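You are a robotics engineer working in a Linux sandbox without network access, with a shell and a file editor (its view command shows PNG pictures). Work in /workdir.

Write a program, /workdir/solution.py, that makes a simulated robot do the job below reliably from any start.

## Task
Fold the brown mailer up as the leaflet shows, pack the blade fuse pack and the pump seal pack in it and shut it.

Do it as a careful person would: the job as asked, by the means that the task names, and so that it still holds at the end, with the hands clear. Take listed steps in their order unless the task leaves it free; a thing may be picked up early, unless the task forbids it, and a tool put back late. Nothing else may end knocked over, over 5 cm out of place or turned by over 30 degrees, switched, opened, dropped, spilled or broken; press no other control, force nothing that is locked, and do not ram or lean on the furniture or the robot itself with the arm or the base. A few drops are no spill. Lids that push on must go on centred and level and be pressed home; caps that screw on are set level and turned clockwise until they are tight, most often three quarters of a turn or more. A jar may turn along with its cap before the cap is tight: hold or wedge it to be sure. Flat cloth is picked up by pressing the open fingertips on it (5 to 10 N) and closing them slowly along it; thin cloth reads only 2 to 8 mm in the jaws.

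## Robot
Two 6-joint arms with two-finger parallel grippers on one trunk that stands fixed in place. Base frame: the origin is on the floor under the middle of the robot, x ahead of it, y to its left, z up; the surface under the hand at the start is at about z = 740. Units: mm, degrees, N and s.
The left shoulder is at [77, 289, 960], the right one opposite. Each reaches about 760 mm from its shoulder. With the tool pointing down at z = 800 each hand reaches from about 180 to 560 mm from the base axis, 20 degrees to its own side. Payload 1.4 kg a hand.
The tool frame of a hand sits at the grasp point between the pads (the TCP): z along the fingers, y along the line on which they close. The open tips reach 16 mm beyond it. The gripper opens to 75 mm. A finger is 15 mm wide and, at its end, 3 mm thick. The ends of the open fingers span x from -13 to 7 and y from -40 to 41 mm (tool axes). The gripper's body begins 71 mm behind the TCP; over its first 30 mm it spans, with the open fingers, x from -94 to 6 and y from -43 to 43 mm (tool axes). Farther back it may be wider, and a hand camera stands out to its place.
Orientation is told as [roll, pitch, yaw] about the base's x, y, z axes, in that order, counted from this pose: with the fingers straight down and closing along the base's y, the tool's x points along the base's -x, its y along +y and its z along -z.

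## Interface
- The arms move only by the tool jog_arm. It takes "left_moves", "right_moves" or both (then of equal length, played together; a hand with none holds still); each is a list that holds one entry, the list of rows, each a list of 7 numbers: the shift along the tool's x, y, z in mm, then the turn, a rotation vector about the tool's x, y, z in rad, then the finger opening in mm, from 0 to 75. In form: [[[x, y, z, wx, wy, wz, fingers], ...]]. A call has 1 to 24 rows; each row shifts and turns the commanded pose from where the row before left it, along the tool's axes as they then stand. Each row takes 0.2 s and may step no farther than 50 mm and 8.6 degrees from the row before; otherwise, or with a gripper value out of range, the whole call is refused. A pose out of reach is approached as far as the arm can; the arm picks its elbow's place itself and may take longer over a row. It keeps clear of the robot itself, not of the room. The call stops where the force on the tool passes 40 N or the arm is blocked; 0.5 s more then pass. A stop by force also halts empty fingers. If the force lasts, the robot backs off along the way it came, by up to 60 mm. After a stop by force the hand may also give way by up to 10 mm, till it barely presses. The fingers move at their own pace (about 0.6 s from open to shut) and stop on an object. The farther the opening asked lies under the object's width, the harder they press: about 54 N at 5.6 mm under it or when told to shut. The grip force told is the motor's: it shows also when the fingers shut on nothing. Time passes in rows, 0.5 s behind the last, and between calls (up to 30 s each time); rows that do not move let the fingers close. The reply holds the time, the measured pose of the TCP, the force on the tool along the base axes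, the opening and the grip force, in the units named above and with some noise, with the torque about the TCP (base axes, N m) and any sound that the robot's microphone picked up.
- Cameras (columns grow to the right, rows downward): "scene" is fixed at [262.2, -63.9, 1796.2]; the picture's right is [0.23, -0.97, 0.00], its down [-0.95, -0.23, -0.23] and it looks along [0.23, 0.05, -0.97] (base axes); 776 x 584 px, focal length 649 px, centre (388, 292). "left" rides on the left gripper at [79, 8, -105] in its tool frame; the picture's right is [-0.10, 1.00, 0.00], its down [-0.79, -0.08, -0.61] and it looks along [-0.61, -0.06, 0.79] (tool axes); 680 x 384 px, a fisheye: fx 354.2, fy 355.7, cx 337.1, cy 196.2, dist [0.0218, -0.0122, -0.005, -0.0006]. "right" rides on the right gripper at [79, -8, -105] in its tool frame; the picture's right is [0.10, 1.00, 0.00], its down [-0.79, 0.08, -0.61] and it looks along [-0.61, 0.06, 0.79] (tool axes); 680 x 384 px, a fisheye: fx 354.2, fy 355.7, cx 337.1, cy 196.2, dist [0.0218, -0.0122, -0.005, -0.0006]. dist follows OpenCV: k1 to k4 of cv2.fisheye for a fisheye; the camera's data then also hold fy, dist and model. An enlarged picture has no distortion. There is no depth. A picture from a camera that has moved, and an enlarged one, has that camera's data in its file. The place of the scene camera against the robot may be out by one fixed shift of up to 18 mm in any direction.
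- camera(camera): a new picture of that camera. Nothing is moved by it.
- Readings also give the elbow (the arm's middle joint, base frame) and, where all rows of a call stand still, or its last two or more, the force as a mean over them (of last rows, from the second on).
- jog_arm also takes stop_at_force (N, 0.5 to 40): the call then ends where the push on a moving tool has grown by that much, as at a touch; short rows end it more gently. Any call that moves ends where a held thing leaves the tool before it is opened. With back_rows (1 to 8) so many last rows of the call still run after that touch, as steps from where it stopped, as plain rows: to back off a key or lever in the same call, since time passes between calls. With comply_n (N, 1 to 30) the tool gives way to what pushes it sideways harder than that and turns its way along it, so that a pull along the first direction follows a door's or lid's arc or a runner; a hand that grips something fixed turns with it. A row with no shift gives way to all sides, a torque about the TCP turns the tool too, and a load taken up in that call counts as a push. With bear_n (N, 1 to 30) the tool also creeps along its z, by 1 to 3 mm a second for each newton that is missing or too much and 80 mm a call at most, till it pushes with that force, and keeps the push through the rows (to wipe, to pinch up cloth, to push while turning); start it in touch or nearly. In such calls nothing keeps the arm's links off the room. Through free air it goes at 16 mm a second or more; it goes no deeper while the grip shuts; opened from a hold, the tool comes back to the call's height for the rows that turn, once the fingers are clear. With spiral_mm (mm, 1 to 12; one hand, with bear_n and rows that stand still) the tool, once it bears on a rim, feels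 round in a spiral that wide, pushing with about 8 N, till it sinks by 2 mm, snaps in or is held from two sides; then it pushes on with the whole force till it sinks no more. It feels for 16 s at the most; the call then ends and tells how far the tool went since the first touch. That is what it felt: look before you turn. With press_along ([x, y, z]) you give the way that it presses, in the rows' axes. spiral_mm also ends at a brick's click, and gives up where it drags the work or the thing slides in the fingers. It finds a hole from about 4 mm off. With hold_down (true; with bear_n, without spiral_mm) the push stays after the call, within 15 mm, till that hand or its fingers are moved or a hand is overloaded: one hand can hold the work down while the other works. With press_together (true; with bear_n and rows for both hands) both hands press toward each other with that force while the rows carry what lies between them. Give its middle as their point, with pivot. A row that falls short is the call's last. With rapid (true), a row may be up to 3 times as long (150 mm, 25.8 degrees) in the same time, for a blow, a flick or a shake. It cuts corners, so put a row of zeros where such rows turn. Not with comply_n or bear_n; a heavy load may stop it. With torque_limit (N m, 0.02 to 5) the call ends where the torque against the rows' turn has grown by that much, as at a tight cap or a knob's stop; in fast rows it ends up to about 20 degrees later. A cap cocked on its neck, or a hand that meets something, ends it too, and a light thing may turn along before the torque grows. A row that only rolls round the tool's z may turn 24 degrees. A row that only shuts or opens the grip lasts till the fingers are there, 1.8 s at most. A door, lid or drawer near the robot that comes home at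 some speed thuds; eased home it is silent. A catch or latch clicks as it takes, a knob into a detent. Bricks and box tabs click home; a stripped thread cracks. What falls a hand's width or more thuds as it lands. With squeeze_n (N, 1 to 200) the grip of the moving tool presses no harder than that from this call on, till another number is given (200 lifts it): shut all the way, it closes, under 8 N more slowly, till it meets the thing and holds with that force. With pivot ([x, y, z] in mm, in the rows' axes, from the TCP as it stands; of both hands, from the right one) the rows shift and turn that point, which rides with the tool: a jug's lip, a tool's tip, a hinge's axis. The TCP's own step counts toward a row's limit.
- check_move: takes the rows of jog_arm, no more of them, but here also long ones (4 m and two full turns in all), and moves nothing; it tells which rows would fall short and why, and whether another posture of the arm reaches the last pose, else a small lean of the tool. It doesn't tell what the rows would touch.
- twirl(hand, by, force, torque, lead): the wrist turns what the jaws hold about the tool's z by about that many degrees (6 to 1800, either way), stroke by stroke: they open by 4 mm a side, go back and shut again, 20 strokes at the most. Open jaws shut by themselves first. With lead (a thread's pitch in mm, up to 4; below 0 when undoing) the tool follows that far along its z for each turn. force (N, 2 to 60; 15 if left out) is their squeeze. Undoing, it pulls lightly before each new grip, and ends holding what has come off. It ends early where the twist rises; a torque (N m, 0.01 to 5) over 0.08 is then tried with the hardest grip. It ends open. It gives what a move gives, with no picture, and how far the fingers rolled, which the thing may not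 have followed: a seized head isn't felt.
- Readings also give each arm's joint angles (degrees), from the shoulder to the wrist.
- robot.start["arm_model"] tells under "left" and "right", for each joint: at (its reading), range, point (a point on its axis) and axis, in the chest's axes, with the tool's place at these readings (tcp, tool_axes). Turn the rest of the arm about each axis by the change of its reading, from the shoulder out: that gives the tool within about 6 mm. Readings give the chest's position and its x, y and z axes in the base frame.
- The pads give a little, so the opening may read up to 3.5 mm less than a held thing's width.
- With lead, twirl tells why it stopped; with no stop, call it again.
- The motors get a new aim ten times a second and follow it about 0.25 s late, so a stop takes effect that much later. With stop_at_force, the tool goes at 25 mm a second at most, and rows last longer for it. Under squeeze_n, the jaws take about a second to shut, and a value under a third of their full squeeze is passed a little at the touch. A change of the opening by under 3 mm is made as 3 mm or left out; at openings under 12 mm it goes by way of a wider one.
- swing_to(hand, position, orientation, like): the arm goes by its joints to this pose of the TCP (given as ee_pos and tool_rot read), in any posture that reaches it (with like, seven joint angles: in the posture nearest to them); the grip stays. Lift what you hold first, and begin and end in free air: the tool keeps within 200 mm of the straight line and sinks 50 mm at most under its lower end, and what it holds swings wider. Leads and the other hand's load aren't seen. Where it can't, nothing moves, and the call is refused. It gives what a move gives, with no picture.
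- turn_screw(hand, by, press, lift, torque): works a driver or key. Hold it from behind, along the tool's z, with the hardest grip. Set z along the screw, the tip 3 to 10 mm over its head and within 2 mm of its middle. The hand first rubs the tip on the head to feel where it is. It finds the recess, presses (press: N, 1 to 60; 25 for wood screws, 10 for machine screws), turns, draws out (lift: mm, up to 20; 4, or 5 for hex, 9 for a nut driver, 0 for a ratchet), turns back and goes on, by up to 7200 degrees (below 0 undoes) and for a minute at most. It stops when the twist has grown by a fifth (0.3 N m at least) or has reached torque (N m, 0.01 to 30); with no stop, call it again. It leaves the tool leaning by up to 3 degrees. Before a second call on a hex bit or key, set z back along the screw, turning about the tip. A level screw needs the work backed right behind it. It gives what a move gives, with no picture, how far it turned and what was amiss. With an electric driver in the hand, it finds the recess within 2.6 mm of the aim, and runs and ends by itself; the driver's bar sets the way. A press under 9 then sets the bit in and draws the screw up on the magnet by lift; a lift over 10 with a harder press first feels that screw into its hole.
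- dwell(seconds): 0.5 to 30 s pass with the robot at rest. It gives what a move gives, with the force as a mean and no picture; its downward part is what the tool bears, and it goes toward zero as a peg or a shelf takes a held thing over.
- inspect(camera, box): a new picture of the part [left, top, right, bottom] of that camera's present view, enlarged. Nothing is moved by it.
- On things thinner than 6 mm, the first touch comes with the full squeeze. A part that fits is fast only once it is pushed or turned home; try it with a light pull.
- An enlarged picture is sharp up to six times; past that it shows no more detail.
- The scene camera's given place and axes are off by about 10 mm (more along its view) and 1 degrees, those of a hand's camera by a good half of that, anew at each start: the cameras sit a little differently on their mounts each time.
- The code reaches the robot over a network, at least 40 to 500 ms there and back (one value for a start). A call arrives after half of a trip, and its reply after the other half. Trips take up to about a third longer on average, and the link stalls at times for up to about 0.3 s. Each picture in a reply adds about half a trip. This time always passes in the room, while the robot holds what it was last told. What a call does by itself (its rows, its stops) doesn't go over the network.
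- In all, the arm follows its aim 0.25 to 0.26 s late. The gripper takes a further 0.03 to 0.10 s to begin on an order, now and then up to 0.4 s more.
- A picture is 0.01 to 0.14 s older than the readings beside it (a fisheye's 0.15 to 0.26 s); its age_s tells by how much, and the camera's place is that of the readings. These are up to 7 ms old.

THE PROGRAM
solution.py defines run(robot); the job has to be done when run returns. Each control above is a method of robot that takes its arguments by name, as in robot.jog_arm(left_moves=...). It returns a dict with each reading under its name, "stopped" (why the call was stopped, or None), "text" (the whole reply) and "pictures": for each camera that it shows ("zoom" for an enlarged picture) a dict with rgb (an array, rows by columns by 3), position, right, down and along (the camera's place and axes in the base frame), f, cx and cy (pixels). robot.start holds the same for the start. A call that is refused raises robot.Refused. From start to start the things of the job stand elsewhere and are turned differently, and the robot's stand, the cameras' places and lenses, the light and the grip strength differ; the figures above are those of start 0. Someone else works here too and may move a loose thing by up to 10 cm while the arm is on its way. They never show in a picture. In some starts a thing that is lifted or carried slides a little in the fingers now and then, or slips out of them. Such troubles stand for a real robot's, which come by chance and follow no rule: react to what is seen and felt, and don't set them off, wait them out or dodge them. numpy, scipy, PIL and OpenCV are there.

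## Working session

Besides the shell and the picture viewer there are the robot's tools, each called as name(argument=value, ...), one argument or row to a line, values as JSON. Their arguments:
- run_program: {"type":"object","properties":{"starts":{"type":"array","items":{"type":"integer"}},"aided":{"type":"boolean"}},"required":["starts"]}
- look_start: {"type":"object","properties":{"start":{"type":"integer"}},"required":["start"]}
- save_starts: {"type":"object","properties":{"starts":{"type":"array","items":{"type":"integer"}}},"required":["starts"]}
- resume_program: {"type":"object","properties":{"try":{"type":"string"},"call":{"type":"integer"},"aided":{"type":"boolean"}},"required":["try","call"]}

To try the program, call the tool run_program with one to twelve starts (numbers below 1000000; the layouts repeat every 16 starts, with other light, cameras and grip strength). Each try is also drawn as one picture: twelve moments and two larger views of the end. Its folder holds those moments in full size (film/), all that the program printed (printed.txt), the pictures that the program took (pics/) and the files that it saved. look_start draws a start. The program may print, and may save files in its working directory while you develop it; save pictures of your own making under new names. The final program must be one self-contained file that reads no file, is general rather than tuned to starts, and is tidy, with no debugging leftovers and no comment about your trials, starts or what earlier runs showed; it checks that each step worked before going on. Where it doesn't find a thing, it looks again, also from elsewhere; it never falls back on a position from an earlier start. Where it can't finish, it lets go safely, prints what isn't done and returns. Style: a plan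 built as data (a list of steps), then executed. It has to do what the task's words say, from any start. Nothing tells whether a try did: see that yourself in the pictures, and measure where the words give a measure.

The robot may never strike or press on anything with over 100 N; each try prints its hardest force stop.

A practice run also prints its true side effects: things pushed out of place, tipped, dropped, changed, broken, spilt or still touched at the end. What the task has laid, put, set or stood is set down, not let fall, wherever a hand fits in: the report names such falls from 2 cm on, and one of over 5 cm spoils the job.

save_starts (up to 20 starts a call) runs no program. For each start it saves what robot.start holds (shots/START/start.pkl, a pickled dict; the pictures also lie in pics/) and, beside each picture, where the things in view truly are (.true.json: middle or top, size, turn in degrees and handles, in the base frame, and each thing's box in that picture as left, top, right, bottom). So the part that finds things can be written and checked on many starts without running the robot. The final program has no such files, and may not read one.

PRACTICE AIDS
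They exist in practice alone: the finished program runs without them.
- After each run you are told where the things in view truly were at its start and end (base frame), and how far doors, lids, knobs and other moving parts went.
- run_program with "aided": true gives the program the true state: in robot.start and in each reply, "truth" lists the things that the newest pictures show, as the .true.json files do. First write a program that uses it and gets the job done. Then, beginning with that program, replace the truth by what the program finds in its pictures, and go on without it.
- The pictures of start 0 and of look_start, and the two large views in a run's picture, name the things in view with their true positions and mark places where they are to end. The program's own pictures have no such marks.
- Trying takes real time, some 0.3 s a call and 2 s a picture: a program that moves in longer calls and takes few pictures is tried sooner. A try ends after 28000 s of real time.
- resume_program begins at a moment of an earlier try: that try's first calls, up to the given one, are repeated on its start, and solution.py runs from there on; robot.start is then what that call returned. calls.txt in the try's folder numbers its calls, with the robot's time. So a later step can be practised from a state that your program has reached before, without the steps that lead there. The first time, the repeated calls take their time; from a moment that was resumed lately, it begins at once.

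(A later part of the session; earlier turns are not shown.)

```bash
cd /workdir && cat dev/p1_geom.py dev/p2_arm.py
```

```text
"""Fold a flat mailer into a box, pack two small packs in it and shut it, with two soft arms.

Work is planned in the mailer's frame: u along the box to the right, v toward the lid, w up, from the
middle of its floor. Moves are written for the right hand and mirrored for the left one.
"""
import re

import cv2
import numpy as np
from scipy.optimize import least_squares
from scipy.spatial.transform import Rotation

TABLE = 740.0
UP = np.array([0.0, 0.0, 1.0])
SIDE = {'left': -1, 'right': 1}
OTHER = {'left': 'right', 'right': 'left'}


class Failed(Exception):
    """A step did not work."""


# ---------------------------------------------------------------- geometry

def vec(*parts):
    return np.array(parts, float)


def unit(v):
    return np.asarray(v, float) / np.linalg.norm(v)


def rot(v):
    return Rotation.from_rotvec(v).as_matrix()


def rotvec(R):
    return Rotation.from_matrix(R).as_rotvec()


def rotz(degrees):
    return rot(UP * np.radians(degrees))


def cos(degrees):
    return np.cos(np.radians(degrees))


def sin(degrees):
    return np.sin(np.radians(degrees))


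def attitude(side, roll, out=0.0, forward=0.0, over=0.0):
    """Tool axes in the mailer's frame. The tool points down; at roll 0 it closes along u with its camera
    toward the robot, at roll 90 along v with its camera outward. It then leans outward and toward the robot,
    and last is turned over toward the robot about u."""
    down = np.array([[0.0, -1, 0], [-1, 0, 0], [0, 0, -1]])
    R = rot(np.radians([over, 0, 0])) @ rot(np.radians([forward, out, 0])) @ rotz(roll) @ down
    return np.diag([side, 1, 1]) @ R @ np.diag([1, side, 1])


# ---------------------------------------------------------------- the arms

LIMITS = np.array([[-148, 173], [-88, 118], [2, 175], [-88, 88], [2, 178], [-118, 118]], float)
UPPER_ARM, FOREARM, WRIST_LINK, ELBOW_BEND = 264.0, 252.2, 74.0, np.radians(13.75)
WRIST = vec(-44, 0, -166)
STIFFNESS = np.radians([80, 80, 80, 10, 10, 10])    # N m per degree
FRICTION = vec(0.33, 1.25, 0.85, 0.9, 0.65, 0.6)    # degrees by which a moving joint trails its command
DROOP = vec(0, -0.08, -0.2, 0.05, 0, 0)
SAG = vec(0, 0.06, 0.1, 0.25, 0.3, 0)               # degrees per N m that the readings do not show
SLACK = vec(0.2, 0.04, 0, 0.02, 0.08, 0.07)
ROW_TIME = 0.2
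CHEST = 170, 875                                    # the robot's chest fills what is behind this x and under this z
HULL = np.array([(0, 0, 16)] + [(x, y, z) for x, half, z in ((6, 60, -50), (-94, 45, -60), (100, 22, -98), (100, 22, -125),
                                                             (-44, 35, -170)) for y in (-half, half)], float)


def forward_kinematics(side, q):
    """TCP, tool axes, and each joint's axis and a point on it."""
    q1, q2, q3, q4, q5, q6 = np.radians(q)
    out = vec(np.cos(q1), side * np.sin(q1), 0)
    across = vec(-out[1], out[0], 0)

    def way(a):
        return out * np.sin(a) + UP * np.cos(a)

    foot = vec(60, -300 * side, 960)
    shoulder = foot + 20 * out
    elbow = shoulder + UPPER_ARM * way(q2)
    knuckle = elbow + FOREARM * way(q2 + q3 - ELBOW_BEND)
    link, normal = way(q2 + q3 + q4), way(q2 + q3 + q4 - np.pi / 2)
    wrist = knuckle + WRIST_LINK * link
    z = link * np.sin(q5) + side * across * np.cos(q5)
    x = -normal * np.cos(q6) - side * np.cross(z, normal) * np.sin(q6)
    R = np.c_[x, np.cross(z, x), z]
    axes = np.array([side * UP, across, across, across, -side * normal, side * z])
    return wrist - R @ WRIST, R, axes, np.array([foot, shoulder, elbow, knuckle, wrist, wrist])


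def inverse_kinematics(side, p, R):
    """Joint angles, and their least margin to a limit in degrees (below zero: out of reach)."""
    v = p + R @ WRIST - vec(60, -300 * side, 960)
    out = unit([v[0], v[1], 0])
    z = R[:, 2]
    a = np.arctan2(z @ out, z[2]) % (2 * np.pi)
    link, normal = out * np.sin(a) + UP * np.cos(a), UP * np.sin(a) - out * np.cos(a)
    q5 = np.arctan2(z @ link, side * z @ np.cross(UP, out))
    q6 = np.arctan2(-side * R[:, 0] @ np.cross(z, normal), -R[:, 0] @ normal)
    w = v - 20 * out - WRIST_LINK * link
    reach = np.hypot(w @ out, w[2])
    bend = np.arccos(np.clip((reach ** 2 - UPPER_ARM ** 2 - FOREARM ** 2) / (2 * UPPER_ARM * FOREARM), -1, 1))
    q2 = np.arctan2(w @ out, w[2]) % (2 * np.pi)
    q2 -= np.arctan2(FOREARM * np.sin(bend), UPPER_ARM + FOREARM * np.cos(bend))
    q3 = bend + ELBOW_BEND
    q = np.degrees([side * np.arctan2(v[1], v[0]), q2, q3, a - q2 - q3, q5, q6])
    return q, min((q - LIMITS[:, 0]).min(), (LIMITS[:, 1] - q).min(), (505 - reach) / 2)


def levers(side, q, point):
    """Joint torques in N m for each newton along the base's axes at a point of the tool."""
    p, R, axes, origins = forward_kinematics(side, q)
    return np.cross(axes, (p + R @ point - origins) / 1000)


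def weight_torques(side, q):
    p, R, axes, at = forward_kinematics(side, q)
    masses = ((1.2, (at[1] + at[2]) / 2, 2), (1.0, (at[2] + at[3]) / 2, 3), (0.45, at[3], 3), (0.4, at[4], 4),
              (0.75, p + R @ vec(-44, 0, -90), 6))
    torques = np.zeros(6)
    for mass, centre, joints in masses:
        torques[:joints] -= 9.81 * mass * np.cross(axes, (centre - at) / 1000)[:joints, 2]
    return torques


class Aim:
    """Where a fingertip is to be in the base frame, and the force it is to exert there.
    finger: -1 or 1 for the tip on that side of the tool's y, 0 for the middle between the tips."""

    def __init__(self, tip, R, gap, finger=0, push=(0, 0, 0), pace=150.0):
        self.tip, self.R, self.gap, self.finger, self.pace = np.array(tip, float), R, gap, finger, pace
        self.push = np.array(push, float)

    @property
    def point(self):
        return vec(1, self.finger * self.gap / 2, 16)

    @property
    def tcp(self):
        return self.tip - self.R @ self.point

    def margin(self, side):
        """How freely the arm takes this pose: below zero it meets a joint's limit or the robot's chest."""
        hull = self.tcp + HULL @ self.R.T
        clear = np.maximum(hull[:, 0] - CHEST[0], hull[:, 2] - CHEST[1]).min()
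        q, slack = inverse_kinematics(side, self.tcp, self.R)
        return min(slack, q[4] - 12, clear / 3)

    def by_finger(self, finger):
        shift = self.R[:, 1] * (finger - self.finger) * self.gap / 2
        return Aim(self.tip + shift, self.R, self.gap, finger, self.push, self.pace)

    def rows_to(self, goal):
        start = self.by_finger(goal.finger)
        step = goal.pace * ROW_TIME
        turn = np.linalg.norm(rotvec(start.R.T @ goal.R))
        load = np.linalg.norm((goal.push - start.push) * vec(1, 1, 0.3))
        return int(np.ceil(max(1, np.linalg.norm(goal.tip - start.tip) / step, turn / min(0.13, step / 70), load / 1.2,
                               abs(goal.gap - start.gap) / 20 * abs(goal.finger))))

    def toward(self, goal, rows):
        start = self.by_finger(goal.finger)
        turn = rotvec(start.R.T @ goal.R)
        for t in np.arange(1, rows + 1) / rows:
            yield Aim(start.tip + t * (goal.tip - start.tip), start.R @ rot(t * turn),
                      start.gap + t * (goal.gap - start.gap), goal.finger,
                      start.push + t * (goal.push - start.push), goal.pace)


class Hand:
    """One arm, with what is known of the difference between its readings and its true pose."""

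    def __init__(self, name, reply):
        self.name, self.side = name, SIDE[name]
        self.offset, self.sag, self.slack, self.heading = np.zeros(6), SAG, SLACK, np.zeros(6)
        self.read(reply)
        self.opening = float(min(75, self.width))
        self.command = self.reading
        self.aim = self.here()
        place, axes = camera_pose(reply['pictures'][name])
        p, R = self.reading
        self.lens = self.mount = R.T @ (place - p), rot(rotvec(R.T @ axes))

    def read(self, reply):
        R = Rotation.from_euler('xyz', reply[self.name + '_tool_rot'], degrees=True).as_matrix()
        self.reading = np.array(reply[self.name + '_ee_pos'], float), R @ np.diag([-1.0, 1, -1])
        self.q = inverse_kinematics(self.side, *self.reading)[0]
        self.width = reply[self.name + '_finger_gap']

    def flex(self, q, heading):
        return self.offset + self.sag * weight_torques(self.side, q) - self.slack * heading

    def pose(self):
        return forward_kinematics(self.side, self.q + self.flex(self.q, self.heading))[:2]

    def here(self, finger=0):
        p, R = self.pose()
        return Aim(p + R @ vec(1, 0, 16), R, self.opening).by_finger(finger)

    def camera(self):
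        p, R = self.pose()
        return p + R @ self.lens[0], R @ self.lens[1]

    def balls(self, whole=True):
        """Rows of centre and radius of balls that cover the gripper; if whole, also its camera and the arm."""
        parts = [(x, y, -80, 34) for x in (-70, -20) for y in (-45, 0, 45)]
        for z, thick, back in ((11, 3, -9), (0, 5, -20), (-13, 9, -32), (-28, 16, -46), (-46, 26, -80)):
            parts += [(x, side * (self.width + thick) / 2, z, thick / 2 + 8) for side in (-1, 1)
                      for x in np.linspace(2, back + 4, 4)]
        if whole:
            parts += [(87, 0, -115, 30), (55, 0, -120, 18), (25, 0, -120, 18), (-44, 0, -125, 48), (0, 0, -190, 55)]
        parts, (p, R) = np.array(parts, float), self.pose()
        parts[:, :3] = p + parts[:, :3] @ R.T
        joints = forward_kinematics(self.side, self.q)[3]
        links = [(*point, 58) for a, b in zip(joints[1:4], joints[2:5]) for point in np.linspace(a, b, 7)]
        return np.r_[parts, links] if whole else parts

    def commands(self, aims):
        """For each aim the pose to command: ahead of it by the joints' friction and by their give under its push."""
        before = inverse_kinematics(self.side, self.aim.tcp, self.aim.R)[0]
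        load = levers(self.side, before, self.aim.point) @ self.aim.push
        heading, opening = self.heading, self.opening
        for k, aim in enumerate(aims):
            q = inverse_kinematics(self.side, aim.tcp, aim.R)[0]
            torque = levers(self.side, q, aim.point) @ aim.push
            travel = q - (before if k else self.q + self.flex(self.q, heading))
            heading = np.where(np.abs(torque - load) > 0.03, np.sign(torque - load), heading)
            heading = np.where(np.abs(travel) > (0.015 if k else 0.12), np.sign(travel), heading)
            before, load = q, torque
            q = q - self.flex(q, heading) + DROOP + FRICTION * heading + torque / STIFFNESS
            final = aims[-1].gap
            if abs(aim.gap - opening) >= 3 and (aim.gap == final or abs(aim.gap - final) >= 3):
                opening = float(aim.gap)
            yield forward_kinematics(self.side, q)[:2], aim, heading, opening


def jog_rows(start, goal, opening, count):
    (p0, R0), (p1, R1) = start, goal
    shift, turn = R0.T @ (p1 - p0) / count, rotvec(R0.T @ R1) / count
    return [[*map(float, rot(-k * turn) @ shift), *map(float, turn), opening] for k in range(count)]


def jog_count(start, goal):
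    (p0, R0), (p1, R1) = start, goal
    return int(np.ceil(max(np.linalg.norm(p1 - p0) / 48, np.linalg.norm(rotvec(R0.T @ R1)) / 0.145, 1)))


class Rig:
    """Both arms and the cameras."""

    def __init__(self, robot):
        self.robot = robot
        self.hands = {name: Hand(name, robot.start) for name in SIDE}
        self.heard = ''

    def take(self, reply):
        for hand in self.hands.values():
            hand.read(reply)
        self.heard += reply['text']
        return reply

    def move(self, paths, carrying=False, **options):
        """Lead each hand through its list of aims, both in step. False if the robot stopped on the way."""
        aims = {name: [self.hands[name].aim] for name in paths}
        for k in range(max(map(len, paths.values()))):
            goals = {name: path[min(k, len(path) - 1)] for name, path in paths.items()}
            rows = max(aims[name][-1].rows_to(goal) for name, goal in goals.items())
            for name, goal in goals.items():
                aims[name] += aims[name][-1].toward(goal, rows)
        steps = list(zip(*[self.hands[name].commands(aims[name][1:]) for name in paths]))
        hands = [self.hands[name] for name in paths]
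        while steps:
            rows, sent = {hand.name: [] for hand in hands}, []
            while steps:
                count = max(jog_count(hand.command, step[0]) for hand, step in zip(hands, steps[0]))
                if len(sent) + count > 24:
                    break
                sent += [steps[0]] * count
                for hand, step in zip(hands, steps.pop(0)):
                    rows[hand.name] += jog_rows(hand.command, step[0], step[3], count)
                    hand.command, hand.aim, hand.heading, hand.opening = step
            reply = self.take(self.robot.jog_arm(**{name + '_moves': [r] for name, r in rows.items()}, **options))
            slipped = re.search(r'row (\d+).*held thing left', reply['text'])
            if reply['stopped'] or 'out of reach' in reply['text']:
                for hand in hands:
                    if reply['stopped'] or f'{hand.name} hand out of reach' in reply['text']:
                        self.restart(hand, reply)
                if carrying or not slipped:
                    return False
                steps = sent[int(slipped.group(1)) - 1:] + steps
        return True

    def restart(self, hand, reply):
        """Make the commanded pose known again, after a move that did not run as commanded."""
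        hand.command = hand.reading
        try:
            self.take(self.robot.swing_to(hand=hand.name, position=reply[hand.name + '_ee_pos'],
                                          orientation=reply[hand.name + '_tool_rot'],
                                          like=reply[hand.name + '_joint angles']))
        except self.robot.Refused:
            pass
        hand.aim = hand.here()

    def grip(self, name, opening, squeeze=200):
        """Move the fingers alone; the width at which they come to rest."""
        hand = self.hands[name]
        hand.aim = hand.aim.by_finger(0)
        hand.opening = hand.aim.gap = float(opening)
        for _ in range(3):
            before = hand.width
            self.take(self.robot.jog_arm(**{name + '_moves': [[[0.0] * 6 + [hand.opening]] * 2]}, squeeze_n=squeeze))
            if abs(hand.width - before) < 1 or abs(hand.width - opening) < 3.5:
                break
        return hand.width

    def wait(self, seconds):
        self.take(self.robot.dwell(seconds=seconds))

    def picture(self, camera, box=None):
        if box:
            return self.robot.inspect(camera=camera, box=box)['pictures']['zoom']
        return self.robot.camera(camera=camera)['pictures'][camera]
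```

```bash
cd /workdir && cat dev/p3_mailer.py dev/p5_base.py
```

```text
# ---------------------------------------------------------------- the mailer

CARD = 2.7


def mirrored(outline):
    return [(-u, v) for u, v in outline[::-1]]


def symmetric(half):
    return half + mirrored(half)


def lay_out_panels():
    """name: (parent, a point on the crease, the crease's axis, the outline when flat)."""
    ear = [(95, 59.6), (143.5, 59.6), (147.6, 63.8), (147.6, 101.3), (122.8, 115.5), (95, 117.4)]
    panels = {
        'floor': (None, None, None, symmetric([(98.3, -56.5), (98.3, 56.5)])),
        'front': ('floor', (0, -56.5), (-1, 0), symmetric(
            [(0, -108.7), (5.7, -110.2), (9.5, -114.2), (11.5, -119.5), (95.8, -119.5), (95.8, -56.5)])[:-1]),
        'back': ('floor', (0, 56.5), (1, 0), symmetric([(95.8, 56.5), (95.8, 120)])),
        'lid': ('back', (0, 119.6), (1, 0), symmetric([(87.8, 119.6), (87.8, 229.2)])),
        'tuck': ('lid', (0, 229.2), (1, 0), symmetric(
            [(82.2, 229.2), (82.2, 263.6), (80.8, 270.5), (75.5, 278.4), (68.5, 282.9), (61.5, 284.4)])),
    }
    flaps = (
        ('front ear', 'front', 95, [(u, -v) for u, v in ear[::-1]]),
        ('back ear', 'back', 95, ear),
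        ('wing', 'lid', 86.8, [(86.8, 121.8), (96.2, 123), (104, 126.2), (113.2, 132.5), (123, 142.2), (132.4, 154.2),
                               (140.8, 168), (140.8, 202.8), (86.8, 222.4)]),
        ('outer', 'floor', 98.3, [(98.3, -56.7), (104.5, -58.2), (162.3, -58.2), (162.3, 58.2), (104.5, 58.2),
                                  (98.3, 56.7)]),
        ('top', 'outer', 161.3, [(161.3, -54), (168.1, -54), (168.1, 54), (161.3, 54)]),
        ('inner', 'top', 168.1, [(168.1, -53.8), (229.7, -50.8), (229.7, -41), (232.6, -38.4), (232.6, -20.8),
                                 (229.7, -18), (229.7, 18), (232.6, 20.8), (232.6, 38.4), (229.7, 41), (229.7, 50.8),
                                 (168.1, 53.8)]),
    )
    for name, side in SIDE.items():
        for flap, parent, crease, outline in flaps:
            panels[f'{name} {flap}'] = (parent if parent in panels else f'{name} {parent}', (crease * side, 0),
                                        (0, -side), outline if side > 0 else mirrored(outline))
    return panels


PANELS = lay_out_panels()


def panel_frames(angles):
    """For each panel the turn and shift that take it from the flat blank to where these crease angles put it."""
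    frames = {'floor': (np.eye(3), np.zeros(3))}
    for name, (parent, point, axis, _) in PANELS.items():
        if parent:
            R, t = frames[parent]
            fold, crease = rot(np.radians(angles.get(name, 0)) * vec(*axis, 0)), vec(*point, CARD / 2)
            frames[name] = R @ fold, t + R @ (crease - fold @ crease)
    return frames


# ---------------------------------------------------------------- cameras

def camera_pose(picture):
    return np.array(picture['position'], float), np.c_[picture['right'], picture['down'], picture['along']]


def project(picture, points):
    """Pixels of points given in the camera's frame."""
    x, y, z = np.moveaxis(points, -1, 0)
    if picture.get('model') == 'fisheye':
        radius = np.hypot(x, y) + 1e-9
        angle = np.arctan2(radius, z)
        scale = angle * np.polyval([*picture['dist'][::-1], 1], np.minimum(angle, 1.3) ** 2) / radius
    else:
        scale = 1 / np.maximum(z, 1e-3)
    return np.stack([picture['cx'] + picture['f'] * x * scale,
                     picture['cy'] + picture.get('fy', picture['f']) * y * scale], -1)


# ---------------------------------------------------------------- moves in the mailer's frame

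class Way:
    """A hand's path in the mailer's frame, given as for the right hand. What a waypoint omits stays as it was."""

    def __init__(self, job, name):
        self.name, self.hand, self.aims = name, job.rig.hands[name], []
        self.origin, self.M = job.shape.origin, rotz(job.shape.yaw)
        self.flip = vec(self.hand.side, 1, 1)

    def local(self, aim):
        return self.flip * (self.M.T @ (aim.tip - self.origin))

    def tip(self, finger=None):
        """Where the fingertip has really got to."""
        return self.local(self.hand.here(self.hand.aim.finger if finger is None else finger * self.hand.side))

    def settle(self):
        """Take the place where the fingertip rests as its aim."""
        self.hand.aim.tip = self.hand.here(self.hand.aim.finger).tip
        return self

    def arc(self, hinge, out, radius, angles, force=0.0, thrust=0.0, pace=None, lean=None, up=UP):
        """Swing the fingertip about a crease, pushing along the swing with force and toward the crease with thrust."""
        for k, angle in enumerate(angles):
            radial, ahead = cos(angle) * out + sin(angle) * up, cos(angle) * up - sin(angle) * out
            self.to(hinge + radius * radial, lean and lean(angle), push=force * ahead - thrust * radial, pace=pace)
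        return self

    def to(self, tip=None, lean=None, gap=None, finger=None, push=None, pace=None, by=(0, 0, 0)):
        last = self.aims[-1] if self.aims else self.hand.aim
        last = last.by_finger(last.finger if finger is None else finger * self.hand.side)
        tip = (self.local(last) if tip is None else np.array(tip, float)) + by
        self.aims.append(Aim(self.origin + self.M @ (self.flip * tip),
                             last.R if lean is None else self.M @ attitude(self.hand.side, *lean),
                             last.gap if gap is None else gap, last.finger,
                             last.push if push is None else self.M @ (self.flip * push), pace or last.pace))
        return self


FAST, STEADY, GENTLE, SLOW, CREEP = 200, 60, 40, 25, 10    # mm/s
NONE = (0, 0, 0)
RIGHT, BACK = vec(1, 0, 0), vec(0, 1, 0)
WATCH = (195, -30, 135), (75, 40, 0)    # fingertip and lean from which a free hand looks at the mailer
SURVEY = (    # fingertip, lean and opening for the views that calibrate an arm
    ((60, -20, 110), (0, 0, 0), 75), ((30, 10, 70), (-78, 11, 0), 75), ((130, 60, 70), (-25, 42, 8), 75),
    ((150, -10, 60), (78, 45, 0), 0), ((100, -60, 60), (62, 20, 26), 0), ((70, 60, 80), (0, 9, 38), 0),
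    ((30, 20, 60), (125, 35, 5), 0), ((60, 40, 90), (22, 11, -11), 75))
HOLDS = {    # fingertip, lean, opening and height of approach for holding the mailer still
    'back wall': ((45, 102, 0), (90, 35, -12), 0, 50),
    'side flap': ((180, 0, 0), (90, 43, 0), 64, 50),
    'floor': ((25, 8, 0), (90, 35, 9), 32, 105),
    'front wall': ((52, -56.5, 47), (90, 50, 0), 36, 45),
}


class Bench:
    """The hands, what is known of the mailer, and the looks and moves that many steps share."""

    def __init__(self, robot):
        self.rig = Rig(robot)
        self.shape = Shape(vec(400, 0, TABLE), -90, dict.fromkeys(NAMES[1:], 0.0))
        self.scene = np.zeros(3), np.eye(3)    # shift and turn that correct the scene camera's given pose
        self.holder = self.held = None

    def way(self, name):
        return Way(self, name)

    def run(self, *ways, **options):
        paths = {way.name: way.aims for way in ways}
        for way in ways:
            way.aims = []
        return self.rig.move(paths, **options)

    def follow(self, way, limit=2.0):
        """Go waypoint by waypoint, adding to the push what it takes to keep the fingertip on its path."""
        extra, path, way.aims = np.zeros(3), way.aims, []
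        for aim in path:
            aim.push = aim.push + extra
            if not self.rig.move({way.name: [aim]}):
                return False
            short = aim.tip - way.hand.here(aim.finger).tip
            extra = extra + 0.09 * short
            extra *= limit / max(limit, np.linalg.norm(extra))
            if short[2] < -18:
                return False
        return True

    def park(self, *names):
        paths = {}
        for name in names:
            hand = self.rig.hands[name]
            above = vec(*hand.aim.tip[:2], max(hand.aim.tip[2], TABLE + 150))
            paths[name] = [Aim(above, hand.aim.R, hand.aim.gap, hand.aim.finger, pace=FAST),
                           Aim((280, -430 * hand.side, TABLE + 185), rotz(-90 - 25 * hand.side) @ attitude(hand.side, 0),
                               hand.aim.gap, pace=FAST)]
        self.rig.move(paths)

    def view(self, camera, enlarged=False):
        hands = self.rig.hands
        balls = np.concatenate([hand.balls(name != camera) for name, hand in hands.items()])
        if camera != 'scene':
            return View(self.rig.picture(camera), *hands[camera].camera(), balls)
        box, whole = None, self.rig.robot.start['pictures']['scene']
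        if enlarged:
            place, axes = camera_pose(whole)
            pixels = project(whole, (self.shape.points - place - self.scene[0]) @ self.scene[1] @ axes)
            size = whole['rgb'].shape[1::-1]
            box = [int(v) for v in np.r_[np.maximum(pixels.min(0) - 35, 0), np.minimum(pixels.max(0) + 35, size)]]
        picture = self.rig.picture(camera, box)
        place, axes = camera_pose(picture)
        return View(picture, place + self.scene[0], self.scene[1] @ axes, balls)

    def measure(self, cameras, expected):
        """Fit the mailer to new pictures; expected gives the likely angles of the creases just worked on."""
        views = [self.view(camera, True) for camera in cameras]
        shape = Shape(self.shape.origin, self.shape.yaw, {**self.shape.angles, **expected})
        play = {name: 1.5 + 4.5 * (name in expected or abs(angle) > 15) for name, angle in shape.angles.items()}
        for searching in (False, True):
            if searching:
                wide = [self.view('scene') if camera == 'scene' else view for camera, view in zip(cameras, views)]
                shape = search(wide, shape, shape.yaw + np.arange(-48, 49, 4))
            fit = refine(views, shape, play, (14, 8, 4))[0]
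            for name in expected:
                fit = scan(views, fit, name, np.arange(-6, 135, 5))
            fit, share, count = refine(views, fit, play, (6, 4, 3))
            if share > 0.6 and count > 60:
                self.shape = fit
                return True
        return False

    def see(self, expected=None):
        """Bring the free hands to where they have the mailer in view, and measure it."""
        free = [name for name in SIDE if name != self.holder]
        for shift in (NONE, (30, -10, 45), (70, 30, 30)):
            ways = [self.way(name).to(*WATCH, 0, 0, NONE, FAST, shift).to().to() for name in free]
            ways = [way for way in ways if np.linalg.norm(way.aims[0].tip - way.hand.aim.tip) > 15]
            if ways:
                self.run(*ways)
            if self.measure(['scene'] + free, expected or {}):
                return
        raise Failed('the mailer does not look as it should')

    def find_blank(self):
        """Search the table for the flat blank, with the scene camera and the hands' cameras."""
        self.park(*SIDE)
        views = [self.view(camera) for camera in ('scene', *SIDE)]
        self.shape = search(views[:1], self.shape, np.arange(-180, 180, 4))
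        if views[0].clear(self.shape.points).mean() < 0.5:
            self.shape = search(views, self.shape, np.arange(-180, 180, 4))

    def survey(self):
        """Look at the flat blank from many sides with each hand, and calibrate the arms and the scene camera on it."""
        self.find_blank()
        origin, M = self.shape.origin, rotz(self.shape.yaw)
        scene = self.view('scene', True)
        scene_fit = fit_flat(scene, origin, M)
        views, tips = {}, {}
        for name, hand in self.rig.hands.items():
            views[name], images = [], {0: [], 75: []}
            for tip, lean, gap in SURVEY:
                aim = Aim(origin + rotz(-90) @ (vec(hand.side, 1, 1) * tip), rotz(-90) @ attitude(hand.side, *lean), gap)
                aims = [Aim(aim.tip + (dx, -hand.side * dy, 0), aim.R, gap, pace=FAST)
                        for dx, dy in ((0, 0), (30, 0), (-30, 0), (0, 50), (60, 0), (-50, 50), (60, 60), (100, 30))]
                aims = [aim for aim in aims if aim.margin(hand.side) > 7]
                if aims:
                    self.rig.move({name: aims[:1] * 4})
                    view = self.view(name)
                    images[gap].append(view.picture['rgb'])
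                    fit = fit_flat(view, origin, M)
                    if fit:
                        views[name].append((hand.q, hand.heading, *fit))
            self.park(name)
            if len(views[name]) < 5 or not all(images.values()):
                return False
            tips[name] = view.picture, np.r_[finger_tips(images[75], 2), finger_tips(images[0], 1)]
        origin, yaw, error = calibrate(list(self.rig.hands.values()), views, tips, origin, self.shape.yaw)
        self.shape = Shape(origin, yaw, self.shape.angles)
        if scene_fit:
            place, axes = camera_pose(scene.picture)
            self.scene = origin + rotz(yaw) @ scene_fit[0] - place, rotz(yaw) @ scene_fit[1] @ axes.T
        return error < 1.5 and self.measure(['scene', *SIDE], {})

    def press(self, way, spot, lean, gap, height, force=24):
        """Set the fingertips down on the card and bear on it."""
        way.to(spot, lean, gap, 0, NONE, FAST, UP * height).to(spot, pace=STEADY, by=UP * 10).to(spot, pace=SLOW)
        self.run(way)
        self.run(way.to(way.tip() - UP * 2, push=-UP * force))

    def release(self, way, height=60):
        way.to(way.tip(), push=-UP * 2).to(by=UP * 8, push=NONE, pace=SLOW).to(by=UP * (height - 8), pace=FAST)
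        self.run(way)

    def hold(self, name, part):
        """Hold the mailer still by this part with this hand, and see where it then stands."""
        spot, lean, gap, height = HOLDS[part]
        for _ in range(3):
            if (self.holder, self.held) == (name, part):
                if np.linalg.norm(self.way(name).tip(0) - spot) < 14:
                    return
            if self.holder:
                self.let_go()
                self.see()
            way = self.way(name)
            if part == 'front wall':
                way.to((170, -70, 130), lean, gap, 0, NONE, FAST).to(spot, by=(8, 0, height)).to(spot, pace=STEADY)
                self.run(way.to().to())
                self.rig.grip(name, 0, 40)
                self.run(way.to(way.tip(), push=-UP * 11))
            else:
                self.press(way, spot, lean, gap, height)
            self.holder, self.held = name, part
            self.see()
        raise Failed(f'the {name} hand gets no hold on the {part}')

    def let_go(self):
        """Take the holding hand off the mailer."""
        if not self.holder:
            return
        way, (_, _, gap, height) = self.way(self.holder), HOLDS[self.held]
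        if self.held == 'front wall':
            self.run(way.to(way.tip(), push=NONE))
            self.rig.grip(way.name, gap)
            self.run(way.to(by=(8, 0, height), pace=STEADY).to((170, -70, 130), pace=FAST))
        else:
            self.release(way, height)
        self.holder = self.held = None

    def catch(self, way, crease, edge, leans, gap, finger):
        """Draw the pad of an open finger against a flat edge and ease that edge up, twice, to get a good purchase.
        Gives the middle and the radius of the arc on which the fingertip can now lift it."""
        out = unit(edge - crease)
        for lean, height, angles in zip(leans, (50, 10), ((0, 1, 2.5, 6, 3), (0, 1.5))):
            way.to(edge + 6 * out + UP * height, lean, gap, finger, NONE, FAST).to(by=UP * (8 - height), pace=STEADY)
            self.run(way.to(by=UP * -9, pace=CREEP))
            table = way.tip()[2]
            for force in (3, 6):
                self.run(way.to(edge + UP * (table - 2), push=-force * out))
            radius = (way.settle().tip() - crease) @ out
            hinge = way.tip() - radius * out
            for angle in angles:
                self.run(way.arc(hinge, out, radius, [angle], 0.04 * angle, 3.3, 15))
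            if height > 10:
                self.run(way.to(by=9 * out, push=NONE))
        return hinge, radius

    def drag(self, origin, yaw):
        """Slide the mailer to this pose under a fingertip of each hand."""
        force, ways, start = 8, [self.way(name) for name in SIDE], self.shape
        across = rotz(-90 - (start.yaw + yaw) / 2) @ vec(112, 0, 0)
        for way in ways:
            way.to(way.flip * across * way.hand.side + UP * 90, None, 0, 0, NONE, FAST)
            way.aims[-1].R = rotz(-90) @ attitude(way.hand.side, 80, 28, 8)
            way.to(by=UP * -78, pace=STEADY).to(by=UP * -12, pace=SLOW)
        self.run(*ways)
        self.run(*[way.to(way.tip() - UP * 2, push=-UP * force) for way in ways])
        paths = {way.name: [way.hand.aim] for way in ways}
        for way in ways:
            spot, path = way.flip * way.tip() - UP * 2, paths[way.name]
            for t in np.linspace(0, 1, 7)[1:]:
                tip = start.origin + t * (origin - start.origin) + rotz(start.yaw + t * (yaw - start.yaw)) @ spot
                path.append(Aim(tip, path[0].R, 0, 0, force * (0.4 * unit(tip - path[-1].tip) - UP), STEADY))
        self.rig.move(paths)
        for _ in range(3):
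            self.rig.move({name: [Aim(hand.aim.tip + (paths[name][-1].tip - hand.here().tip) * vec(1, 1, 0),
                                      hand.aim.R, 0, 0, hand.aim.push, SLOW)] for name, hand in self.rig.hands.items()})
        self.shape = Shape(origin, yaw, start.angles)
        ways = [self.way(name) for name in SIDE]
        for way in ways:
            way.to(way.tip() - UP * 2, push=-UP * force).to(push=NONE).to(by=UP * 10, pace=SLOW).to(by=UP * 80, pace=FAST)
        self.run(*ways)
```

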